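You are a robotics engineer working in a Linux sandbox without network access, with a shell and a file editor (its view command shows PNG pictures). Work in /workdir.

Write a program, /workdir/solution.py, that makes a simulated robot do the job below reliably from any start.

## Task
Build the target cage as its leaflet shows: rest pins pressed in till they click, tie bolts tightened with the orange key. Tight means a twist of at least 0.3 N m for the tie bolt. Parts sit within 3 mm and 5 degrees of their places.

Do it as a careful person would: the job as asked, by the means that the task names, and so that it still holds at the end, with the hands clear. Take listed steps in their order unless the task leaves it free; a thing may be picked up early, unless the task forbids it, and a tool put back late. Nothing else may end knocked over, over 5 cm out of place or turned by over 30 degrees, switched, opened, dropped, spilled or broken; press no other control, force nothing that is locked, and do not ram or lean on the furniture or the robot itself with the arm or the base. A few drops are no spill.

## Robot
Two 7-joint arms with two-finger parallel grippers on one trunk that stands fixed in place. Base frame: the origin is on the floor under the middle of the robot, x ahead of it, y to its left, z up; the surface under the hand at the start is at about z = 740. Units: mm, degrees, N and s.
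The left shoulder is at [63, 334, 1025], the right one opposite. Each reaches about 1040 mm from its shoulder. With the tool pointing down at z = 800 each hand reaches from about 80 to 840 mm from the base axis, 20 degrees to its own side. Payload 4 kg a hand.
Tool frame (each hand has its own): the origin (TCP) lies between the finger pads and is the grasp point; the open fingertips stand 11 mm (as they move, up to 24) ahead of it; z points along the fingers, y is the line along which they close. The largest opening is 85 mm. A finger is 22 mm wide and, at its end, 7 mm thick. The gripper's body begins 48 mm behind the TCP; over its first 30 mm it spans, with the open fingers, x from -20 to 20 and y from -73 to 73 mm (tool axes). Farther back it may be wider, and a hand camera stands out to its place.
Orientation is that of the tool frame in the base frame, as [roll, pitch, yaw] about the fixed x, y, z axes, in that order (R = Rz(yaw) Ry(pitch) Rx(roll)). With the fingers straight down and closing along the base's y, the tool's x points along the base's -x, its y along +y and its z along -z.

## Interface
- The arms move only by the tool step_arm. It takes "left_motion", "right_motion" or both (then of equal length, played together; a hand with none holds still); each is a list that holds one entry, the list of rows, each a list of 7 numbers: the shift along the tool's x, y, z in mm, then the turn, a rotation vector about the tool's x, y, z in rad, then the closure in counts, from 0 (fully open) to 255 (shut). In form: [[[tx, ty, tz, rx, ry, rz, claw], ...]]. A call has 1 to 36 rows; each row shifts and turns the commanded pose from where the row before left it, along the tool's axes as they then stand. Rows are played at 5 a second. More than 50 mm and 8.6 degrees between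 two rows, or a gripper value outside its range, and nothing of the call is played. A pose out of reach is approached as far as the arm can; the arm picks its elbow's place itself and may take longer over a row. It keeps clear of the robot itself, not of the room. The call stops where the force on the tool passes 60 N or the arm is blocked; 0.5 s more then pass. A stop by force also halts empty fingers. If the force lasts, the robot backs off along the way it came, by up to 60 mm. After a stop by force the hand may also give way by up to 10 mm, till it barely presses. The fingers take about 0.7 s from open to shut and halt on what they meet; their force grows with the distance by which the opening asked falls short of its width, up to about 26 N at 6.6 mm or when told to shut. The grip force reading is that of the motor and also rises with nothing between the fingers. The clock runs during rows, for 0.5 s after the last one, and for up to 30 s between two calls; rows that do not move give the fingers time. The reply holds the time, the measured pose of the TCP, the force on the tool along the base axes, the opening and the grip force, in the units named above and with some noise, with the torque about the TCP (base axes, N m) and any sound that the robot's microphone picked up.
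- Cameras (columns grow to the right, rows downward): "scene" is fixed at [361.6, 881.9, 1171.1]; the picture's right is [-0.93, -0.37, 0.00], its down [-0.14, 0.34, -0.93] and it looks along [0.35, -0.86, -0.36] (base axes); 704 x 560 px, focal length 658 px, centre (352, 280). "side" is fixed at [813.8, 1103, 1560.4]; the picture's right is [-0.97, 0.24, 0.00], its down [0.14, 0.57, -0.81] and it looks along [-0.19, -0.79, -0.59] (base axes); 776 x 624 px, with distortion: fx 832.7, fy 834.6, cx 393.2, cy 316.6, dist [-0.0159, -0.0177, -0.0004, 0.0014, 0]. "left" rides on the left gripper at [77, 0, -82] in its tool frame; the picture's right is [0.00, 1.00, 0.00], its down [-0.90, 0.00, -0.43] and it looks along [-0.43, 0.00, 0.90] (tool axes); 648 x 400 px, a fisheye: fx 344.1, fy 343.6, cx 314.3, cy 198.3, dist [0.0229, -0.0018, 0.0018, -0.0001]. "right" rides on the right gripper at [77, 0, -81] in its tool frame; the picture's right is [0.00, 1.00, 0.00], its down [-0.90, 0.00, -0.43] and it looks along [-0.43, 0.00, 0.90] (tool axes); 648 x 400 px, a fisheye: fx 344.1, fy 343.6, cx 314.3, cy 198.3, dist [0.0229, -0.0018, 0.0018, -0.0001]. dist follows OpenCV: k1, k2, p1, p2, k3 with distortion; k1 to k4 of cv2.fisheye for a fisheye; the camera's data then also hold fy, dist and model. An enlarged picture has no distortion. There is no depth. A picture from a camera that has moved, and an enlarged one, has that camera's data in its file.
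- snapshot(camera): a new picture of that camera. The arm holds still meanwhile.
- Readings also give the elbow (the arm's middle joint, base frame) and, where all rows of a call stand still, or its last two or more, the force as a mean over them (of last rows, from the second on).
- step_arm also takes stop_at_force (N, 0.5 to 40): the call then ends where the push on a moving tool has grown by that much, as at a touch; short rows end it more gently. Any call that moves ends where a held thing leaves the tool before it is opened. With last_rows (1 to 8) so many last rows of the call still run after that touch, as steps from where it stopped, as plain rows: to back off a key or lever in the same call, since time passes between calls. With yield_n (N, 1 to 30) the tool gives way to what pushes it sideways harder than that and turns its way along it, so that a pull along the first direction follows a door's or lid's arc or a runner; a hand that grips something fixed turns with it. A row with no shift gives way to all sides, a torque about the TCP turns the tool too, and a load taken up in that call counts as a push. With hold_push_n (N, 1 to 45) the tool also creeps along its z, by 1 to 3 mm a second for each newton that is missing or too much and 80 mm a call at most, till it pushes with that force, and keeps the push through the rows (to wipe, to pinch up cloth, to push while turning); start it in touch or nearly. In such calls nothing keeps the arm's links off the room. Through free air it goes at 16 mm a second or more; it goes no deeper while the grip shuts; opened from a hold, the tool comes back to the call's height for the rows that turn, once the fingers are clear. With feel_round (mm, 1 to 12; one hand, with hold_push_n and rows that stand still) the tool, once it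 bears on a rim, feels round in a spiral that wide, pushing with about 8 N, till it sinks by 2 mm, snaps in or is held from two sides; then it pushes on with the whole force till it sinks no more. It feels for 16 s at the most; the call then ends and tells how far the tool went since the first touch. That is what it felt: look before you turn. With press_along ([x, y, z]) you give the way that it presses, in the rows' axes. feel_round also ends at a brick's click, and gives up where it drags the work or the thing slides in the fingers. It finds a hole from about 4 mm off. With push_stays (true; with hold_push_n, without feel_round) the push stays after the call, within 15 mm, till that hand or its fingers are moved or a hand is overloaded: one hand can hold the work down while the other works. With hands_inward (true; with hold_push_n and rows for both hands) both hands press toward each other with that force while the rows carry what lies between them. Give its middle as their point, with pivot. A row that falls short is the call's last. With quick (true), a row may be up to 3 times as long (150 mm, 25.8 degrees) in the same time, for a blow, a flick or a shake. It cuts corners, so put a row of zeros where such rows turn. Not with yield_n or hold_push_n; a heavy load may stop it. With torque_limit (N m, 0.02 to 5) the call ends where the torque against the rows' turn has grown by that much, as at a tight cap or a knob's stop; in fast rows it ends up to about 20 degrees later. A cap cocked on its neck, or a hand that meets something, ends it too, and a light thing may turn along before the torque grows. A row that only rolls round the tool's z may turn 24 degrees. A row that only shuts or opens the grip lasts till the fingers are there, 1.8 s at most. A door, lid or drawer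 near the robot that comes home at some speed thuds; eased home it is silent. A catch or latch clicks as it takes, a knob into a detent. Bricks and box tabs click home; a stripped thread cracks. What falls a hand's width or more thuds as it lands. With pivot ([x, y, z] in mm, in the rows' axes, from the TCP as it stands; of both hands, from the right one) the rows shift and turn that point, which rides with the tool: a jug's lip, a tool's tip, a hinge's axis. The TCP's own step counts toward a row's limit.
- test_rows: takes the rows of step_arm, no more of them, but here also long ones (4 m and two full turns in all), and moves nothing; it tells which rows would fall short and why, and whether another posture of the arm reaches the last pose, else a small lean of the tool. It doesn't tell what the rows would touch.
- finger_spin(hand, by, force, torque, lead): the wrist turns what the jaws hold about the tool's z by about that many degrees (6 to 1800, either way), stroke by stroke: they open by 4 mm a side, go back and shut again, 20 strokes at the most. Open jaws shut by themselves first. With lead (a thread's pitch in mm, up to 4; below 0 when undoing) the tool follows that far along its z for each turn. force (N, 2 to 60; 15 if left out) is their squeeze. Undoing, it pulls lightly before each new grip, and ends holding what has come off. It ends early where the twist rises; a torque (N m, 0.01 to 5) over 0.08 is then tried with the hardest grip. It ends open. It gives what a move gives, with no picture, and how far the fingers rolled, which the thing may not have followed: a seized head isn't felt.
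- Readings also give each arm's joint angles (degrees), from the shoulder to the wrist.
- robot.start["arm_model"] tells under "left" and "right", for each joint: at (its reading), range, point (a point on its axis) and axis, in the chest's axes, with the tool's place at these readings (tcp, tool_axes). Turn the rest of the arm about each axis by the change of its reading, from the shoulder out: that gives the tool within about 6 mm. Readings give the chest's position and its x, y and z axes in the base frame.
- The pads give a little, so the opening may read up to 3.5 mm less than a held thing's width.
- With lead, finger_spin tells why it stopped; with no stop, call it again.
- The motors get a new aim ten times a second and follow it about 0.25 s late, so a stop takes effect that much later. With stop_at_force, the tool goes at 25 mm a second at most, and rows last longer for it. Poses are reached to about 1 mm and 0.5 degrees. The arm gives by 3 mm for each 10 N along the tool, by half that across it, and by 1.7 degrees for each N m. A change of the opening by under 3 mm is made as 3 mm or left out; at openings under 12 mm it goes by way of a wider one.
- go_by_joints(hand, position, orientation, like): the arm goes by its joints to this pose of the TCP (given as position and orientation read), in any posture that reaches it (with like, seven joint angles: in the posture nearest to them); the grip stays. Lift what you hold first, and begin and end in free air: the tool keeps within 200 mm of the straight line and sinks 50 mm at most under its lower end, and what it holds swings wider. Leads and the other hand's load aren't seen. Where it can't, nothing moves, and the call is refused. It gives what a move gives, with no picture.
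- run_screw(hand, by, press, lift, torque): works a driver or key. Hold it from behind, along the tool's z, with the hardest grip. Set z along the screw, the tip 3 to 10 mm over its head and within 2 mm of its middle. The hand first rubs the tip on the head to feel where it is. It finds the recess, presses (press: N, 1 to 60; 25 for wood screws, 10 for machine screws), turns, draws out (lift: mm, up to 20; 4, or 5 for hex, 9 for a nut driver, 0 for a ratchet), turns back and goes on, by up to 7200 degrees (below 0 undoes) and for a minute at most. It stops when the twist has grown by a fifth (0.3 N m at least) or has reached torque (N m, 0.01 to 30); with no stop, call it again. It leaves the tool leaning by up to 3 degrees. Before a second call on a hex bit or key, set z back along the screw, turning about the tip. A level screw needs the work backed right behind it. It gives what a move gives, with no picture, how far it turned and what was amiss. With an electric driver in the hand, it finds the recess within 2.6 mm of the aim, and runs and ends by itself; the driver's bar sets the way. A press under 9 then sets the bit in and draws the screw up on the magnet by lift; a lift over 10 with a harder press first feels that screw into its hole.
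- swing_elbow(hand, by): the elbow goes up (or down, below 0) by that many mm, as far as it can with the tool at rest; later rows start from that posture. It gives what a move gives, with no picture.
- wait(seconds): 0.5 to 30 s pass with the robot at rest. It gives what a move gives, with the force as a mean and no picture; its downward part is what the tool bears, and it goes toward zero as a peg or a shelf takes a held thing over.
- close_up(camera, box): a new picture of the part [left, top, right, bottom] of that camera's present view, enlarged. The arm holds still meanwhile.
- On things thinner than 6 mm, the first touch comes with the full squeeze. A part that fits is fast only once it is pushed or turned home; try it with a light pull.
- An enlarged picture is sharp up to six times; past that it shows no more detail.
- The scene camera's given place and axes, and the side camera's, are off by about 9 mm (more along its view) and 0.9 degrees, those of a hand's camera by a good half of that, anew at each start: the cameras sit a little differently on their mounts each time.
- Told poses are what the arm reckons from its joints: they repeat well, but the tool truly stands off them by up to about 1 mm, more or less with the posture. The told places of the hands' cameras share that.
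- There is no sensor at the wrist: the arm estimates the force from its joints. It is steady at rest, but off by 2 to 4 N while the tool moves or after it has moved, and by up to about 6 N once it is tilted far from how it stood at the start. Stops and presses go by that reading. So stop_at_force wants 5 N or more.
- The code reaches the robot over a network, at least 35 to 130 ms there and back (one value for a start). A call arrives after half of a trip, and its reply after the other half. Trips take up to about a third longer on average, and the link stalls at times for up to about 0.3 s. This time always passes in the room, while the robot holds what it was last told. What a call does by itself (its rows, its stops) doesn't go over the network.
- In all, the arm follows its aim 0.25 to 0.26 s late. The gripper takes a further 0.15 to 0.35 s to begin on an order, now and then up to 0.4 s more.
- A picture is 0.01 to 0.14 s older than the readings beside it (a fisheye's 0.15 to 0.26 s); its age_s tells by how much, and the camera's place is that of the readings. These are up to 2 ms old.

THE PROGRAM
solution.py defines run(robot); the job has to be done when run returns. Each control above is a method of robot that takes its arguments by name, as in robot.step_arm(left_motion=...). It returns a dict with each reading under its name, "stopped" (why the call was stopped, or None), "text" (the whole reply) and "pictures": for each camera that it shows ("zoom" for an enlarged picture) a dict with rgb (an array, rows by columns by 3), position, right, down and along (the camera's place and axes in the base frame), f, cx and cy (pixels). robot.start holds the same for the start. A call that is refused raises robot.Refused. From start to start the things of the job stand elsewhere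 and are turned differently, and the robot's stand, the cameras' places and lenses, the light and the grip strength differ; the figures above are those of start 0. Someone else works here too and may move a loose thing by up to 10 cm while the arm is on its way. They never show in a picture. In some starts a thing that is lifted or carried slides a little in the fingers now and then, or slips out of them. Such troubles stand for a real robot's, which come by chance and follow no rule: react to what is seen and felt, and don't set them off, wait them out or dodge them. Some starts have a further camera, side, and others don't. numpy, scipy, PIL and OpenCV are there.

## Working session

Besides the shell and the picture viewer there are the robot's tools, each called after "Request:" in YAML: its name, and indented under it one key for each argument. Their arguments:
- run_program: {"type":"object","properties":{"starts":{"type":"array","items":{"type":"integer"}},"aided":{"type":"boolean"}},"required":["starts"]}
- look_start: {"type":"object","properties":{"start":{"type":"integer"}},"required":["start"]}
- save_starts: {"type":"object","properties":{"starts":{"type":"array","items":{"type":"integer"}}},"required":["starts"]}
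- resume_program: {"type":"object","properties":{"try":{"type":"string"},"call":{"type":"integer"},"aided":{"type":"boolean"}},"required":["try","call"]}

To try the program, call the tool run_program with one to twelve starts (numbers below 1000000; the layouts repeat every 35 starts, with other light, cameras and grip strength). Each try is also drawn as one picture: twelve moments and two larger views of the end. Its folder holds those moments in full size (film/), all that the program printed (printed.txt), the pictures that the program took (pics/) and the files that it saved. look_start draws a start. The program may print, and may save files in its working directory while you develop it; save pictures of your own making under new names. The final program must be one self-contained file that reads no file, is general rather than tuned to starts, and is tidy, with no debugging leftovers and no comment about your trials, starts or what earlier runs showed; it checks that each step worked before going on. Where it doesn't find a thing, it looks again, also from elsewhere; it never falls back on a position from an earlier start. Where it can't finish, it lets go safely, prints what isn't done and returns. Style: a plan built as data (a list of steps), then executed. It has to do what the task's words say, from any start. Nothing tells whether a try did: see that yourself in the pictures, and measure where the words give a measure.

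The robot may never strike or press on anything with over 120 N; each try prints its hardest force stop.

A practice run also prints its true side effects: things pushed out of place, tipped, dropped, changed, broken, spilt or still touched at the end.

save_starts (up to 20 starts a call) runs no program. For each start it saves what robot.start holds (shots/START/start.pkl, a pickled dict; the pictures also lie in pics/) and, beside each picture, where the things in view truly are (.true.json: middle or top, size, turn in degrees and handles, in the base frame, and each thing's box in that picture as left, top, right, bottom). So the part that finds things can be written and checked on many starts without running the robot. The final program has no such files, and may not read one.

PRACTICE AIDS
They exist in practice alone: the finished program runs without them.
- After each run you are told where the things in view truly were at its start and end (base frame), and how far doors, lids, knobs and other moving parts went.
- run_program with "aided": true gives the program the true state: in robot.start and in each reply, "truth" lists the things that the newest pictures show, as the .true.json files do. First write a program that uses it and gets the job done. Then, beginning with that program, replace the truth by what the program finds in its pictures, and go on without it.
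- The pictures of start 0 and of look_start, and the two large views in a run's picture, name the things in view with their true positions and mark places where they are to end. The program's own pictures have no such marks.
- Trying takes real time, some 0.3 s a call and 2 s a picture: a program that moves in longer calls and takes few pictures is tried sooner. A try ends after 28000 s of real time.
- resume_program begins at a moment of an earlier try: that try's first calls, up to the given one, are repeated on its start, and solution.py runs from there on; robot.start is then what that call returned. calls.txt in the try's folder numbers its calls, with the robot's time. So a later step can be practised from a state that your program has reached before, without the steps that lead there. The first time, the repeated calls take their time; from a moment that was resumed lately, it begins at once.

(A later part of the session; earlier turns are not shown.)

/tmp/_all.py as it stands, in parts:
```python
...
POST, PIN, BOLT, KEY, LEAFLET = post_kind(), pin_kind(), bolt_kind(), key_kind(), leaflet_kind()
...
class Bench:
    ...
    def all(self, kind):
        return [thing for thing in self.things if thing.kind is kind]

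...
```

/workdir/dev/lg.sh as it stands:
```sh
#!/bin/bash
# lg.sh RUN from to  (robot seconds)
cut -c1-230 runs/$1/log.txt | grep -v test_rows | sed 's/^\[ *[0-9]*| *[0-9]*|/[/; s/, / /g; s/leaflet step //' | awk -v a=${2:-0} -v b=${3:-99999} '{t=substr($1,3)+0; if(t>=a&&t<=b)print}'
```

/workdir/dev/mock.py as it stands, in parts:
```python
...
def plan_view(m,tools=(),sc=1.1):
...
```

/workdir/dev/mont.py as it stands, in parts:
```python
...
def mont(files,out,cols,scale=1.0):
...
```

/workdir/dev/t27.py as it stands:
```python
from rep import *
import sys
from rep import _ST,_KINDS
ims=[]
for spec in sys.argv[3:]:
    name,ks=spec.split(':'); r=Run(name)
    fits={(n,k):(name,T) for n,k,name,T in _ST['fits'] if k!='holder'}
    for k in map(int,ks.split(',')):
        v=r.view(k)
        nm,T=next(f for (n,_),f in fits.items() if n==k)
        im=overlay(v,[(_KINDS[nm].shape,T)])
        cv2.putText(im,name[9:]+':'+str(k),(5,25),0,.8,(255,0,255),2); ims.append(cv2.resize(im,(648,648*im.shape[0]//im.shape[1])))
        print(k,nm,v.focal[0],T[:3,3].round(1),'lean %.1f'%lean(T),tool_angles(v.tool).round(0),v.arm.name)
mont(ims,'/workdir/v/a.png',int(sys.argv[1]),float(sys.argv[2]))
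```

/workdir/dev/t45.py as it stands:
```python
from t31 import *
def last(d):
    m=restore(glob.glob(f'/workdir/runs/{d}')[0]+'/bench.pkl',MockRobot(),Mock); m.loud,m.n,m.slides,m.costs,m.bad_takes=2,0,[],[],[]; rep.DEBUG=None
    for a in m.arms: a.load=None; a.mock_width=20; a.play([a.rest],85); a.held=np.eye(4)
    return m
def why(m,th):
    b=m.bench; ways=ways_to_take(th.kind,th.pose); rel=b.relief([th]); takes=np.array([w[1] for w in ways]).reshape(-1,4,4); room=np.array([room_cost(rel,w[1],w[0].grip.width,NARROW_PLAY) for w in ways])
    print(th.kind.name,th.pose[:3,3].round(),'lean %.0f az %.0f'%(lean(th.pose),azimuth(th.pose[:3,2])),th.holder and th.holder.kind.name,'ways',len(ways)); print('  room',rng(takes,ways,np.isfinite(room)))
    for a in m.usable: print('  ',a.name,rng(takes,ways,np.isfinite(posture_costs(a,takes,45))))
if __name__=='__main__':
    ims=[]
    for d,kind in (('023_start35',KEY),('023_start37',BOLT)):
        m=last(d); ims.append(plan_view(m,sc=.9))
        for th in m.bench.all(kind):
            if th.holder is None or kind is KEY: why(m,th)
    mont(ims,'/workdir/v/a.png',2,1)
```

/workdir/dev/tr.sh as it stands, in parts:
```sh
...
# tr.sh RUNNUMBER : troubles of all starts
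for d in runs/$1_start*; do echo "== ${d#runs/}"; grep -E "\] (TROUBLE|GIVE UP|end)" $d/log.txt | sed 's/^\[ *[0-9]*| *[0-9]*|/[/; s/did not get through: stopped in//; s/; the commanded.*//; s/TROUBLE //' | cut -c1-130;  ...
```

View /workdir/v/a.png

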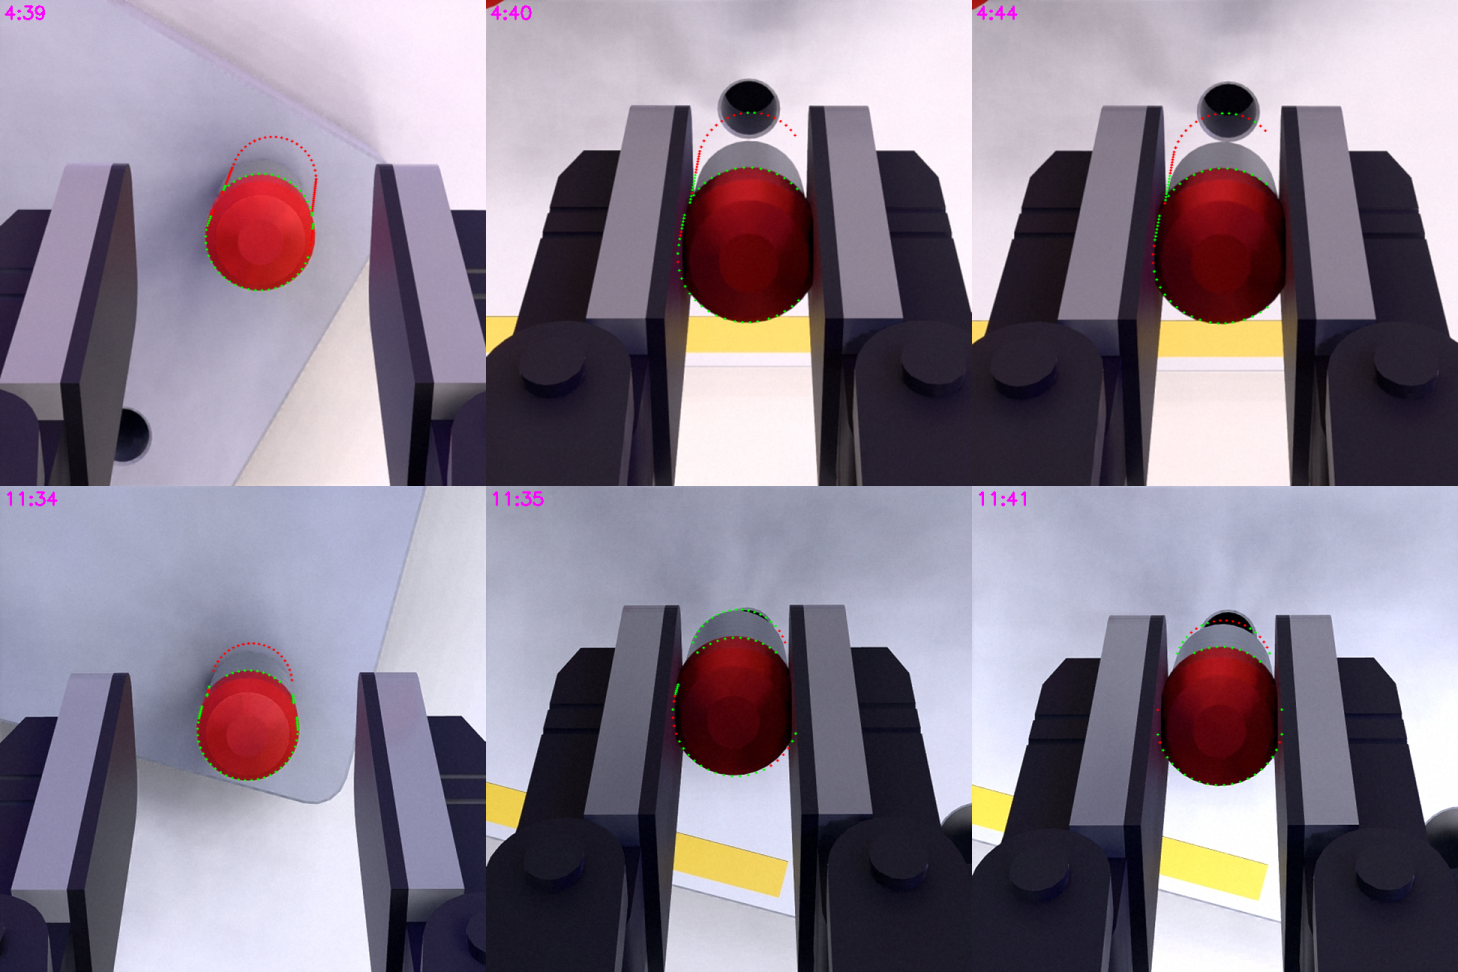

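```bash
cd /workdir; for d in runs/02[34]_start*; do awk -v d=${d#runs/} '/STEP/{if(n>1)print d,s,n,h; n=0;h=""; s=$0; sub(/.*STEP (leaflet step )?/,"",s); t=$0; sub(/.*\|t/,"",t); sub(/\|.*/,"",t); s="t" t " " substr(s,1,28)} /\] lower/{n++; x=$0; sub(/.*lower /,"",x); split(x,a," "); h=h " " a[2]}' $d/log.txt; done | cut -c1-150; dev/lg.sh 024_start22 240 294 | cut -c1-150 | tail -22
```

```text
023_start35 t248 2: the rest pin at -34, -12  2  7.54 5.64
023_start35 t282 2: the rest pin at 34, -12 o 2  9.83 5.79
023_start35 t456 5: the post at -80, 36 on th 4  7.85 7.79 7.87 0.85
023_start35 t583 6: the short bar at -80, 0 o 4  6.3 6.55 6.95 -0.03
023_start35 t644 7: the tie bolt at -80, 36 o 3  118.79 117.27 -0.69
023_start35 t727 7: the tie bolt at -80, -36  2  118.75 -1.66
023_start36 t270 2: the rest pin at -34, -12  5  7.23 5.0 5.24 5.09 4.98
023_start36 t763 5: the post at 80, 36 on the 4  5.21 5.96 6.76 0.09
023_start36 t985 7: the tie bolt at 80, 36 on 4  119.35 128.13 122.83 -3.9
023_start37 t543 5: the post at 80, -36 on th 3  9.16 9.39 2.86
023_start37 t686 7: the tie bolt at -80, 36 o 6  118.36 118.3 127.5 127.4 127.33 -1.92
023_start37 t768 7: the tie bolt at 80, -36 o 4  118.21 117.9 115.52 114.66
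023_start38 t265 2: the rest pin at -34, -12  2  7.79 5.05
023_start38 t322 3: the post at -80, 36 on th 2  6.1 0.8
023_start38 t481 5: the post at 80, 36 on the 8  9.78 9.92 9.9 9.49 9.6 9.53 9.54 2.72
023_start38 t722 7: the tie bolt at -80, -36  2  120.18 -2.58
023_start44 t556 7: the tie bolt at 80, 36 on 2  119.05 116.65
023_start44 t662 7: the tie bolt at -80, -36  2  119.34 0.38
023_start59 t368 3: the post at 80, -36 on th 2  5.59 0.34
023_start59 t516 5: the post at 80, -36 on th 2  6.69 0.47
023_start59 t589 7: the tie bolt at -80, 36 o 5  119.26 117.56 126.97 126.86 -0.16
023_start68 t359 3: the post at 80, -36 on th 2  3.72 3.47
023_start68 t612 7: the tie bolt at 80, 36 on 2  118.97 -0.17
023_start68 t730 7: the tie bolt at -80, -36  3  118.91 117.65 -0.5
023_start68 t781 7: the tie bolt at 80, -36 o 3  119.11 118.5 0.23
023_start69 t385 5: the post at -80, 36 on th 4  6.52 6.52 6.62 -0.33
023_start69 t429 5: the post at 80, 36 on the 2  5.79 -0.31
024_start10 t262 3: the post at -80, 36 on th 4  4.95 5.18 6.63 -0.11
024_start10 t303 3: the post at 80, -36 on th 2  5.47 -0.08
024_start10 t392 4: the long bar at 0, 36 on  2  4.36 0.05
024_start10 t426 5: the post at -80, -36 on t 4  4.53 6.39 6.45 -0.54
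024_start11 t223 2: the rest pin at 34, -12 o 11  7.88 8.31 8.31 12.93 12.73 7.86 12.94 12.77 12.61 7.59 1.79
024_start11 t360 2: the rest pin at -34, -12  11  9.04 9.04 8.55 8.49 12.7 13.04 7.82 12.94 12.79 12.86 2.32
024_start11 t686 4: the long bar at 0, -36 on 2  3.79 0.46
024_start13 t1366 tighten the tie bolt at -80, 10  28.27 28.07 27.97 27.71 27.68 27.75 27.55 27.81 27.94 27.65
024_start14 t353 3: the post at -80, -36 on t 2  5.86 -0.03
024_start14 t424 4: the long bar at 0, -36 on 2  5.71 -0.6
024_start14 t753 7: the tie bolt at 80, -36 o 2  113.65 -2.53
024_start14 t1401 tighten the tie bolt at 80,  20  28.84 29.11 29.14 28.61 28.58 28.45 28.41 28.19 28.25 28.16 28.39 28.22 28.41 28.3 28.32 28.12 28.6
024_start19 t272 3: the post at 80, 36 on the 2  5.46 0.45
024_start19 t613 7: the tie bolt at -80, -36  2  118.94 1.06
024_start19 t1273 put the key back 20  27.4 27.67 27.3 27.75 27.56 27.75 27.61 27.66 27.89 27.69 27.72 27.58 27.76 27.86 27.71 27.53 27.55 27.73 27.83
024_start21 t274 2: the rest pin at -34, -12  8  11.72 11.52 11.85 11.22 11.5 11.07 11.7 6.44
024_start21 t446 3: the post at 80, -36 on th 2  6.03 0.46
024_start22 t225 2: the rest pin at 34, -12 o 7  9.36 9.45 9.51 9.37 9.51 9.56 -3.33
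024_start22 t449 3: the post at -80, -36 on t 2  6.61 0.88
024_start22 t761 7: the tie bolt at 80, -36 o 20  114.3 -5.41 -4.88 112.47 112.94 113.07 112.9 121.94 119.59 110.97 18.5 18.51 15.88 17.2 17.92 17.83 
024_start22 t1528 tighten the tie bolt at -80, 10  27.57 27.86 27.62 27.64 27.66 27.45 27.64 27.54 27.52 27.67
024_start23 t465 5: the post at 80, 36 on the 2  3.61 3.11
024_start23 t608 6: the short bar at 80, 0 on 2  6.57 0.34
024_start23 t1229 tighten the tie bolt at 80,  10  28.14 27.86 27.82 27.77 27.75 27.61 27.68 27.73 27.69 27.56
024_start26 t332 3: the post at 80, -36 on th 2  5.61 0.58
024_start26 t927 tighten the tie bolt at -80, 20  27.74 27.72 27.67 27.99 27.76 27.86 27.68 27.78 27.68 27.65 27.6 27.63 27.53 27.86 27.72 27.87 27.8 
024_start4 t249 2: the rest pin at 34, -12 o 15  9.4 9.27 9.13 9.38 9.16 9.26 8.94 9.25 8.99 8.37 8.11 7.79 7.09 5.71 3.95
024_start4 t395 2: the rest pin at 34, -12 o 8  10.13 10.04 10.61 10.44 10.29 10.94 10.59 5.53
024_start4 t499 3: the post at 80, 36 on the 2  5.95 0.55
024_start4 t1514 put the key back 20  27.64 27.56 27.15 27.4 27.65 27.47 27.41 27.35 27.44 27.3 27.27 27.58 27.61 27.34 27.54 27.35 27.53 27.28 27.49 
024_start8 t450 5: the post at 80, -36 on th 2  6.59 0.62
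024_start8 t1476 put the key back 10  27.68 27.68 27.43 27.78 27.76 27.82 27.48 27.9 27.69 1.95
[t253|c159|v40] holder plate 1.0 221 221 [0.34 0.49 0.22] -86.99 0.02 | err [-1.0 -0.4 -0.7] -87.0 0
[t257|c161|v40] lower 10.0 9.51 9.51 [0.18 -0.85] [0.1 1.3 0.5] 
[t260|c164|v41] load rest pin 0.8 60 [-0.06 -0.64 0.04 0.06 0.05 0.02]
[t260|c165|v42] holder plate 1.0 221 221 [0.01 -0.45 0.2] -87.03 0.02 | err [-1.0 -0.9 -0.7] -87.0 0
[t264|c167|v42] lower 10.0 9.37 9.37 [0.36 -0.42] [1.6 2.1 -0.1] 
[t266|c170|v43] load rest pin 0.84 71 [0.03 0.44 0.02 0.07 0.18 0.02]
[t266|c171|v44] holder plate 1.0 214 214 [-0.21 0.16 0.24] -87.0 0.02 | err [-1.2 -0.7 -0.7] -87.0 0
[t270|c173|v44] lower 10.0 9.51 9.51 [0.59 -0.91] [0.4 2.9 0.1] 
[t273|c176|v45] load rest pin 0.75 59 [-0.02 0.21 -0.02 0.07 0.01 0.02]
[t273|c177|v46] holder plate 1.0 218 218 [0.29 -0.09 0.2] -87.01 0.02 | err [-0.9 -0.8 -0.7] -87.0 0
[t277|c179|v46] lower 10.0 9.56 9.56 [0.14 -0.59] [-0.1 2.5 -2.3] 
[t279|c182|v47] load rest pin 0.0 0 [-0.0 0.0 0.0 -0.0 0.0 0.0]
[t279|c183|v48] holder plate 1.0 168 168 [0.22 -0.1 0.28] -87.1 0.04 | err [-0.7 -0.9 -0.7] -87.0 0
[t286|c186|v48] push -2.83 [0.1 -0.1 0.0 0.0] [0.93 2.39 -0.67] 
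[t287|c187|v48] push -6.13 [0.4 -0.2 0.0 0.0] [0.4 2.2 -1.5] 
[t288|c188|v48] push -10.23 [-0.4 0.2 0.0 0.0] [1.5 1.6 -1.5] 
[t289|c189|v48] push -10.33 [0.0 -0.1 0.0 -0.14] [-0.1 2.6 0.2] 
[t290|c190|v48] push -10.33 [0.1 -0.2 -0.29 0.26] [-3.2 2.8 7.0] 
[t291|c191|v48] push -10.33 [0.0 -0.5 0.15 -0.27] [-3.8 5.2 11.3] 
[t292|c192|v48] push -10.43 [0.1 -0.3 -0.28 -0.02] [-5.5 7.3 15.4] 
[t293|c193|v48] lower 10.0 -3.33 -10.33 [0.07 -0.63] [0.4 2.4 -0.7] 
[t293|c193|v48] TROUBLE the rest pin has left the fingers
```

```bash
cd /workdir; grep -h "take rest pin" runs/02[34]_start*/log.txt | sed 's/^\[ *[0-9]*| *[0-9]*|/[/; s/, / /g' | awk '{m=$7; if (m<0.88) print}' | cut -c1-120; grep -n "take rest pin" runs/024_start2[12]/log.txt | cut -c1-150
```

```text
[t286|c178|v41] take rest pin left 15.0 0.83 84 [-0.66 -0.41 0.05 -0.03 -0.04 -0.18]
[t212|c125|v29] take rest pin left 25.0 0.82 38 [-0.59 -0.13 0.03 -0.06 -0.56 0.0]
[t275|c173|v39] take rest pin left 25.0 0.72 35 [0.06 0.48 0.03 0.15 -0.43 0.05]
[t499|c370|v108] take rest pin left -10.0 0.84 110 [-0.19 -2.09 -3.2 6.07 0.08 4.33]
[t245|c143|v34] take rest pin left 25.0 0.81 39 [-0.5 -0.25 0.03 -0.17 -0.55 -0.0]
[t274|c169|v41] take rest pin left 25.0 0.86 72 [-0.64 -0.57 1.98 -3.94 -1.73 0.68]
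[t275|c184|v42] take rest pin left 20.0 0.86 77 [-0.74 0.42 0.06 -0.22 -0.33 -0.6]
[t226|c143|v34] take rest pin left 25.0 0.82 63 [-0.66 1.36 1.38 -3.85 -0.7 0.88]
[t333|c239|v63] take rest pin left 25.0 0.87 42 [-0.88 0.87 0.04 -0.28 -0.35 0.04]
[t466|c361|v98] take rest pin left 25.0 0.86 43 [-0.75 0.61 0.04 -0.34 -0.35 -0.05]
[t289|c170|v41] take rest pin left -25.0 0.86 113 [-0.72 0.21 0.04 0.05 -0.04 5.65]
[t202|c116|v29] take rest pin left 25.0 0.83 39 [0.13 -0.87 0.02 -0.02 -0.31 -0.02]
[t229|c139|v34] take rest pin left 25.0 0.76 73 [0.1 0.61 -0.33 -10.52 -1.36 0.77]
[t352|c236|v58] take rest pin right -35.0 0.78 94 [2.37 -0.05 0.11 -0.1 -0.13 -5.76]
[t233|c146|v36] take rest pin left 25.0 0.85 42 [1.03 -1.29 0.02 -0.3 -0.22 -0.1]
[t211|c124|v29] take rest pin left 20.0 0.87 47 [-0.99 0.48 0.05 -0.21 -0.19 0.01]
[t253|c165|v39] take rest pin left 25.0 0.74 70 [-1.53 1.01 -0.59 -10.48 0.02 0.56]
[t410|c293|v76] take rest pin right -35.0 0.85 108 [-1.31 0.27 0.1 0.17 0.13 -0.29]
[t193|c124|v31] take rest pin left 25.0 0.75 36 [-0.64 -0.02 0.03 0.02 -0.3 -0.02]
runs/024_start21/log.txt:15:[ 367|  40|t192|c100|v26] take rest pin left 15.0 0.93 103 [-0.3, 0.32, 0.06, 0.12, -0.12, -0.67]
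runs/024_start21/log.txt:27:[ 427|  41|t218|c123|v31] take rest pin left 20.0 0.96 103 [-0.53, 0.01, 0.06, 0.01, -0.12, -0.44]
runs/024_start21/log.txt:39:[ 489|  42|t245|c146|v36] take rest pin left 25.0 0.9 52 [-0.47, 0.67, 0.05, -0.43, -0.37, -0.1]
runs/024_start21/log.txt:46:[ 574|  55|t289|c170|v41] take rest pin left -25.0 0.86 113 [-0.72, 0.21, 0.04, 0.05, -0.04, 5.65]
runs/024_start22/log.txt:20:[ 383|  25|t202|c116|v29] take rest pin left 25.0 0.83 39 [0.13, -0.87, 0.02, -0.02, -0.31, -0.02]
runs/024_start22/log.txt:32:[ 443|  26|t229|c139|v34] take rest pin left 25.0 0.76 73 [0.1, 0.61, -0.33, -10.52, -1.36, 0.77]
runs/024_start22/log.txt:66:[ 657|  37|t316|c211|v53] take rest pin left 25.0 0.93 48 [-0.97, -0.27, 0.04, -0.25, -0.28, 0.0]
runs/024_start22/log.txt:78:[ 732|  38|t352|c236|v58] take rest pin right -35.0 0.78 94 [2.37, -0.05, 0.11, -0.1, -0.13, -5.76]
```

```bash
cd /workdir; dev/lg.sh 024_start21 289 312 | cut -c1-140 | head -12; dev/lg.sh 024_start4 410 430 | cut -c1-140 | head -9; cd dev;  python3 t27.py 3 0.7 024_start21:41,42,44 024_start4:76,77,79
```

```text
[t289|c170|v41] take rest pin left -25.0 0.86 113 [-0.72 0.21 0.04 0.05 -0.04 5.65]
[t294|c173|v41] grip 14.8 [0.17 0.48 -0.33]
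[t301|c177|v42] load rest pin 0.85 97 [0.15 -0.01 0.17 0.03 0.22 0.07]
[t301|c178|v43] holder plate 1.0 168 168 [0.1 -0.09 0.21] -88.01 0.02 | err [0.8 -0.8 0.4] -88.0 0
[t304|c180|v43] lower 10.0 11.72 11.72 [-0.1 -0.2] [-0.9 -1.2 -1.0] 
[t307|c183|v44] load rest pin 0.84 96 [0.02 -0.01 0.06 0.03 0.09 0.07]
[t307|c184|v45] holder plate 1.0 167 167 [-0.08 -0.21 0.26] -87.96 0.01 | err [0.8 -1.0 0.4] -88.0 0
[t310|c186|v45] lower 10.0 11.52 11.52 [0.68 -0.24] [-0.8 -0.7 0.2] 
[t410|c293|v76] take rest pin right -35.0 0.85 108 [-1.31 0.27 0.1 0.17 0.13 -0.29]
[t414|c296|v76] grip 14.7 [-0.12 0.25 -0.11]
[t421|c300|v77] load rest pin 0.87 71 [0.33 0.69 0.09 0.03 -0.0 0.05]
[t421|c301|v78] holder plate 0.91 152 167 [-2.99 -0.37 -0.27] -94.95 0.02 | err [-0.5 -0.3 -0.2] -95.0 0
[t425|c303|v78] lower 10.0 10.13 10.13 [0.15 0.74] [-1.7 2.3 -1.7] 
[t427|c306|v79] load rest pin 0.9 76 [0.12 0.07 -0.08 0.04 -0.13 0.07]
[t427|c307|v80] holder plate 1.0 142 142 [0.28 -0.01 -0.2] -94.95 0.02 | err [-0.2 -0.3 -0.2] -95.0 0
41 rest pin 1315.0 [626.7   0.6 763.4] lean 93.3 [ 59. -25.  -0.] left
42 rest pin 1303.2 [633.8   4.2 810.7] lean 0.4 [ 2. 68. -0.] left
44 rest pin 1297.4 [633.9   3.4 811. ] lean 0.4 [ 2. 68.  0.] left
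76 rest pin 1495.3 [ 467.7 -317.8  777.8] lean 92.4 [-64. -35.  -0.] right
77 rest pin 1483.0 [662.7 -83.  811.6] lean 0.3 [-5. 57.  0.] right
79 rest pin 1486.1 [660.2 -83.1 811. ] lean 0.3 [-5. 57.  0.] right
```

View /workdir/v/a.png

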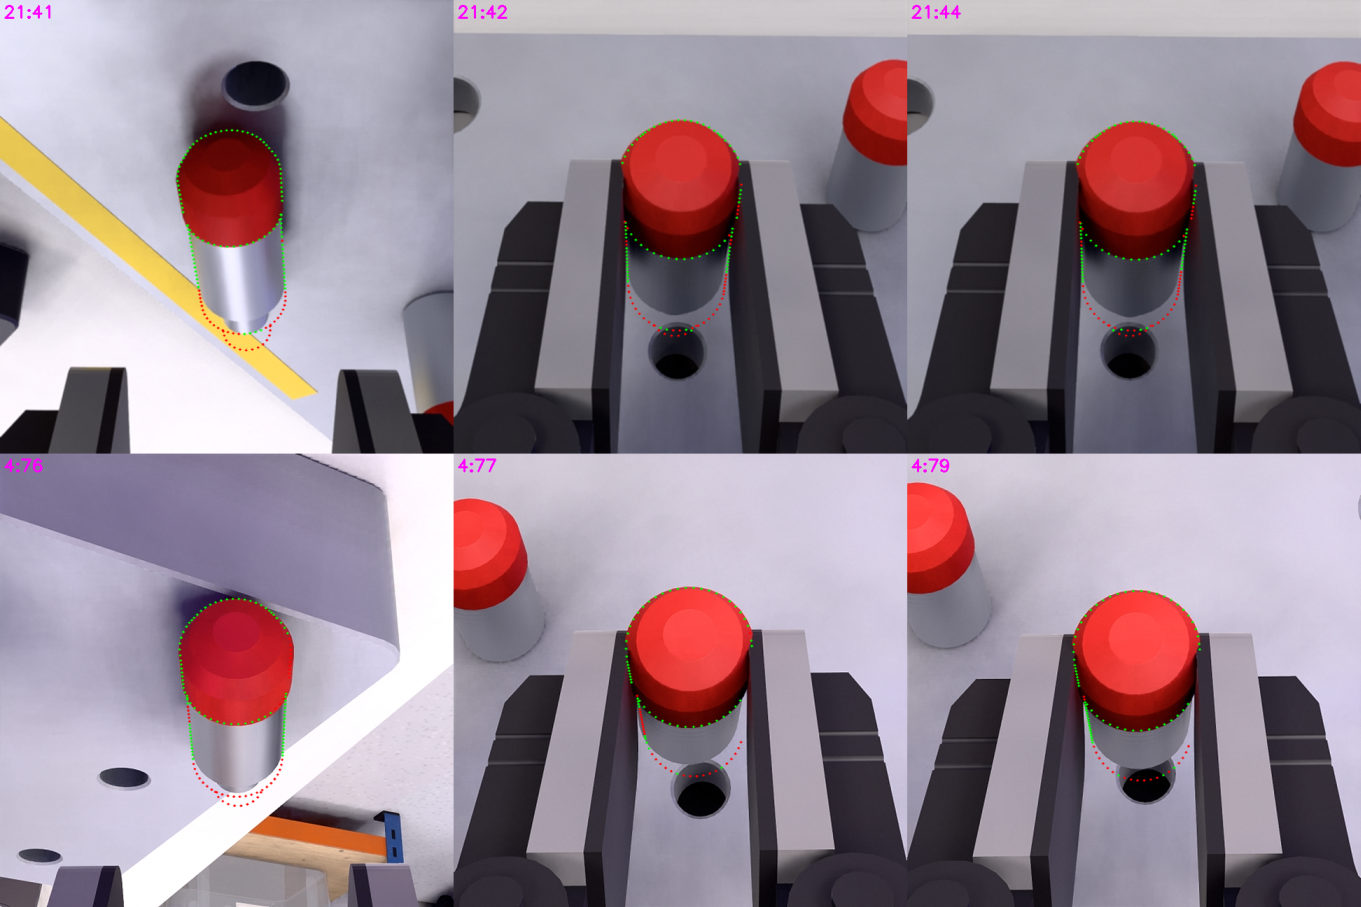

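```bash
cd /workdir/dev; cat t31.py | head -70; cat > t60.py <<'EOF'
from t45 import *
ims=[]
for spec in sys.argv[1:]:
    d,kind=spec.split(':'); kind=globals()[kind]
    m=last(d); ims.append(plan_view(m,sc=.9)); print(d)
    for th in m.bench.all(kind):
        if th.holder is None or kind is KEY: why(m,th)
mont(ims,'/workdir/v/a.png',min(3,len(ims)),1)
EOF
python3 t60.py 024_start10:SHORT_BAR 024_start21:POST 024_start4:KEY 024_start13:KEY 024_start23:KEY 024_start26:KEY
```

```text
from mock import *
def first(d):
    d0=sorted(glob.glob(f'/workdir/runs/{d}'))[0]
    m=restore(d0+'/'+min(glob.glob('ck*.pkl',root_dir=d0),key=lambda f:int(f[2:-4])),MockRobot(),Mock)
    for a in m.arms: a.load=None; a.mock_width=20; a.rest=tool_pose(a.shoulder+(360,302*a.side,55),40*a.side); a.play([a.rest],85); a.held=np.eye(4)
    for t in m.bench.loose():
        sunk=m.bench.table-carry(t.pose,t.kind.shape.hull)[:,2].min()
        if t.holder is None and sunk>-3: t.pose=raised(t.pose,sunk)
    return m
def rng(takes,ways,ok):
    d={}
    for k in np.flatnonzero(ok): d.setdefault(round(tool_angles(takes[k])[0]),set()).add(int(ways[k][0].tilt))
    return {h:(min(t),max(t)) for h,t in sorted(d.items())}
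def show(d,xy):
    m=first(d); b=m.bench; th=min(b.loose(),key=lambda t:np.linalg.norm(t.pose[:2,3]-xy))
    ways=ways_to_take(th.kind,th.pose); rel=b.relief([th]); takes=np.array([w[1] for w in ways]); room=np.array([room_cost(rel,w[1],w[0].grip.width,TAKE_PLAY) for w in ways])
    print(d,th.kind.name,th.pose[:3,3],'leaflet',b.the(LEAFLET).pose[:3,3]); print('  room',rng(takes,ways,np.isfinite(room)))
    for a in m.usable: print('  ',a.name,rng(takes,ways,np.isfinite(posture_costs(a,takes,45))))
    return m,th
if __name__=='__main__':
    show('019_start1',(832,260)); show('018_start0',(886,371))
    for d,xy in (('019_start42',(475,-97)),('019_start24',(627,2)),('020_start2',(577,28)),('020_start20',(592,-104))):
        m,th=show(d,xy); print('  effort',m.effort(th,13),m.effort(th,14)); sp=free_spots(m.bench,th); print('  spots',len(sp),len(m.options(th,sp,600)),sorted({round(m.effort(Thing(th.kind,p[1]),14),1) for p in sp})[:6])
024_start10
short bar [641. 281. 760.] lean 0 az -25 None ways 160
  room {-30: (-35, 40), 150: (-35, 40)}
   right {}
   left {-30: (-30, 40)}
short bar [502. 202. 746.] lean 0 az 109 None ways 160
  room {-75: (-35, 40), 105: (-35, 40)}
   right {-75: (-35, 10), 105: (-10, 40)}
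   left {-75: (-35, 40), 105: (-35, 40)}
024_start21
post [650. 257. 752.] lean 87 az -31 None ways 148
  room {}
   right {59: (25, 50)}
   left {-121: (-35, 45), -31: (-25, 60), 59: (-35, 50)}
024_start4
key [632. -47. 749.] lean 86 az 97 None ways 34
  room {}
   right {-83: (-35, 30), 97: (-30, 45)}
   left {-83: (-5, 45), 97: (-35, 5)}
024_start13
key [622.   6. 751.] lean 180 az -74 None ways 8
  room {-156: (50, 50)}
   right {24: (50, 65)}
   left {24: (50, 65)}
024_start23
key [576. 246. 750.] lean 112 az 102 None ways 27
  room {}
   right {}
   left {-78: (-20, 50), 102: (-35, 20)}
024_start26
key [648. -70. 750.] lean 104 az 163 None ways 31
  room {}
   right {-17: (-15, 50), 163: (-35, 15)}
   left {-17: (0, 50)}
```

View /workdir/v/a.png

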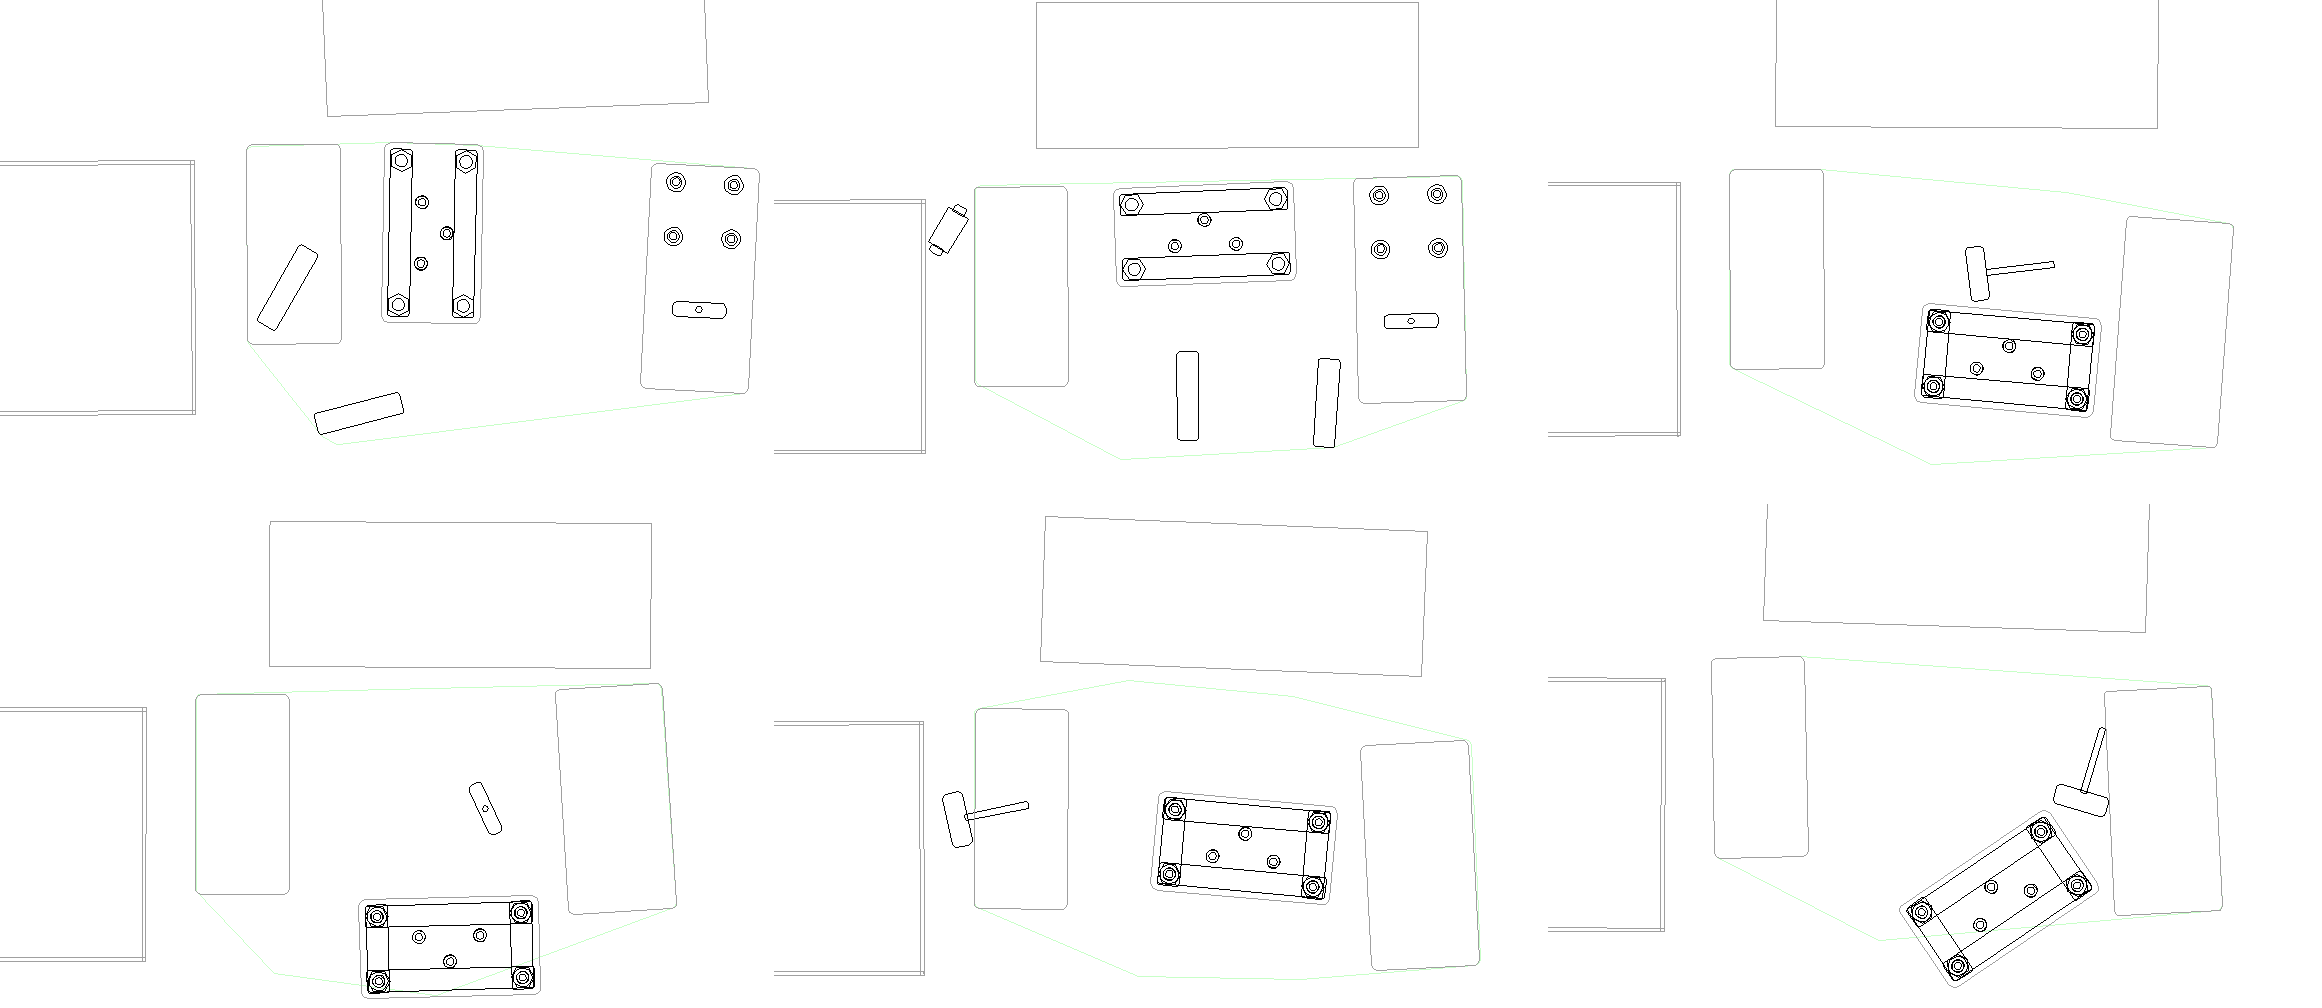

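```bash
cd /workdir/dev; cat mock.py mk.sh; sed -n 1,60p lay.py; python3 -c "import mujoco" ; python3 -c "import pybullet"
```

```text
"""Planner mock: no vision, no physics."""
from rep import *
import rep,sys,time
class MockRobot:
    class Refused(Exception): pass
def _play(self,poses,opening=None,**k):
    self.asked_opening=self.asked_opening if opening is None else opening
    self.aim=poses[-1]; R=self.reading=dict(self.reading)
    R[self.name+'_position']=self.aim[:3,3]-self.offset; R[self.name+'_orientation']=Rotation.from_matrix(self.aim[:3,:3]).as_euler('xyz',degrees=True)
    R[self.name+'_joint angles']=[0,22,0,83,0,85,-self.side*wrap(tool_angles(self.aim)[0]-azimuth(self.aim[:3,3]-self.shoulder))]
    R[self.name+'_grip_width']=self.asked_opening if self.asked_opening else self.mock_width; R['stopped']=None
    return True
Arm.play=_play; Arm.can_follow=lambda s,p:True; Arm.swing_to=lambda s,g:s.play([g]); Arm.look=lambda s,p=None:None
class Mock(Fitter):
    def study(s,arm,points,holder,without): return [None],np.eye(4) if holder is None else holder.pose
    def grasp(s,move):
        arm,thing=move.arm,move.thing
        s.go(arm,hover_over(thing.kind,thing.pose,move.take),move.opening); arm.mock_width=move.hold.grip.width
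        arm.play([move.take],SHUT); arm.load,arm.held=thing,move.hold.held(thing.pose,move.take); s.focus=thing.pose[:3,3]
        s.note=f'{thing.kind.name} {arm.name[0]} {thing.pose[:2,3].round()} lean {off_plumb(thing.pose):.0f} tilt {move.hold.tilt:.0f} w {move.hold.grip.width:.0f}+{move.opening-move.hold.grip.width:.0f} cost {move.cost:.1f}'
        return True
    def lower(s,arm,tool,entry,clicks): arm.play([tool]); return True
    def inspect(s,arm,thing,local):
        thing.seated=thing.holder is s.bench.the(PLATE); s.n+=1
        if s.loud>1 or (s.loud and not thing.seated): print('   ',s.note,'->',thing.holder.kind.name if thing.holder else 'table',thing.pose[:2,3].round())
        s.costs.append(float(s.note.split()[-1]))
    def turn_key(s,arm,bolt):
        top=bolt.pose[:3,3]; tool=tool_pose((0,0,0),azimuth(top-arm.shoulder)); s.go(arm,shifted(tool,top+UP*14-carry(tool@arm.held,KEY_TIP))); bolt.tight=True
        if s.loud>1: print('    tight',arm.name,key_strains(arm,top[None]))
    def slide_cage(s,goals):
        a=s.bench.the(PLATE).pose; Fitter.slide_cage(s,goals); d=(twist_between(a,s.bench.the(PLATE).pose)[[0,1,5]]*(1,1,57.3)).round().astype(int); s.slides.append(d.tolist())
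        if s.loud: print('    slide',d,s.note)
rep.check_fixture=lambda *a:True
def mock(d,name='bench.pkl',loud=1,draw=None):
    d=sorted(glob.glob(f'/workdir/runs/{d}'))[0]
    if name=='first': name=min(glob.glob('ck*.pkl',root_dir=d),key=lambda f:int(f[2:-4]))
    m=restore(d+'/'+name,MockRobot(),Mock); m.loud,m.n,m.slides,m.costs,m.bad_takes=loud,0,[],[],[]; rep.DEBUG=None
    for a in m.arms: a.load=None; a.mock_width=20; a.rest=tool_pose(a.shoulder+(360,302*a.side,55),40*a.side); a.play([a.rest],85); a.held=np.eye(4)
    for t in m.bench.loose():
        sunk=m.bench.table-carry(t.pose,t.kind.shape.hull)[:,2].min()
        if t.holder is None and sunk>-3: t.pose=raised(t.pose,sunk)
    plan=make_plan(m); t=time.process_time(); res='ok'; slow=0
    try:
        while step:=next((s for s in plan if not s.is_done()),None):
            if not step.moves_left: raise Trouble('loops')
            step.moves_left-=1; t1=time.process_time(); step.advance(); slow=max(slow,time.process_time()-t1)
    except Trouble as e: res=f'FAIL {step.title}: {e}'
    print(os.path.basename(d),res,'moves',m.n,'slides',m.slides,'worst %.1f'%max(m.costs,default=0),'cpu %.0f slowest %.0f'%(time.process_time()-t,slow),flush=True)
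    return m
def plan_view(m,tools=(),sc=1.1):
    b=m.bench; c=m.home[:3,3]; im=np.full((int(560*sc),int(860*sc),3),255,np.uint8)
    px=lambda P:np.c_[(430-(P[:,1]-c[1]-50))*sc,(260-(P[:,0]-c[0]))*sc].astype(np.int32)
    cv2.polylines(im,[cv2.convexHull(px(np.vstack(b.ground)))],True,(200,255,200),1)
    for t in sorted(b.things,key=lambda t:t.pose[2,3]):
        for k in t.kind.shape.corners: cv2.polylines(im,[cv2.convexHull(px(carry(t.pose,k)))],True,(0,0,0) if t.kind.grips else (160,160,160),1)
    for T,w in tools:
        for k in hand_shape(round(w)).corners: cv2.polylines(im,[cv2.convexHull(px(carry(T,k)))],True,(0,0,255),1)
    return im
if __name__=='__main__':
    ims=[plan_view(mock(d,'first',loud=int(sys.argv[1])),sc=0.75) for d in sys.argv[2:]]
    mont(ims,'/workdir/v/a.png',3,.7)
#!/bin/bash
cd /workdir/dev; L=${1:-1}; shift
A=("$@"); [ ${#A[@]} = 0 ] && A=(019_start{42,24,3,1} 018_start0 020_start{2,5,6,9,12,15,17,18,20,28,33})
n=${#A[@]}; h=$(((n+1)/2))
(python3 mock.py $L "${A[@]:0:h}" > /tmp/m1 2>&1 & python3 mock.py $L "${A[@]:h}" > /tmp/m2 2>&1; wait); cat /tmp/m1 /tmp/m2 | grep -v "^    slide\|^    key"
from tools import *
load(globals(),'c')
import json
def things(n):
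    out={}
    for c in ('scene','side','left','right'):
        f=f'/workdir/shots/{n}/pics/000_{c}.true.json'
        if os.path.exists(f):
            for t in json.load(open(f))['things']: out[(t['name'],tuple(t['centre']))]=t
    return list(out.values())
if __name__=='__main__':
    ims=[]
    for n in range(35):
        im=np.full((300,330,3),255,np.uint8); sc=0.28
        px=lambda p:(int(165-p[1]*sc-(30 if n in(12,34) else -15)),int(290-p[0]*sc))
        for t in things(n):
            c=np.array(t['centre']); s=t['size']
            if 'post' in t['name']:
                cv2.circle(im,px(c),4,(0,0,0) if t['tilt']<5 and c[2]<772 else (0,0,255) if t['tilt']>80 else (255,0,0),-1)
            elif 'bolt' in t['name']: cv2.circle(im,px(c),3,(0,160,0),-1)
            else:
                P=carry(upright(c,t['yaw']),np.c_[rectangle(s[0]/2,s[1]/2),np.zeros(4)])
                cv2.polylines(im,[np.array([px(p) for p in P])],True,(100,100,100),1)
        for y in (334,-334): cv2.circle(im,px((63,y)),4,(255,0,255),-1); cv2.circle(im,px((63,y)),int(690*sc),(255,200,255),1)
        cv2.putText(im,str(n),(5,20),0,.7,(0,0,255),2); cv2.rectangle(im,(0,0),(329,299),(0,0,0),1); ims.append(im)
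    mont(ims,'/workdir/v/a.png',7,0.8)Traceback (most recent call last):
  File "<string>", line 1, in <module>
    import pybullet
ModuleNotFoundError: No module named 'pybullet'
```

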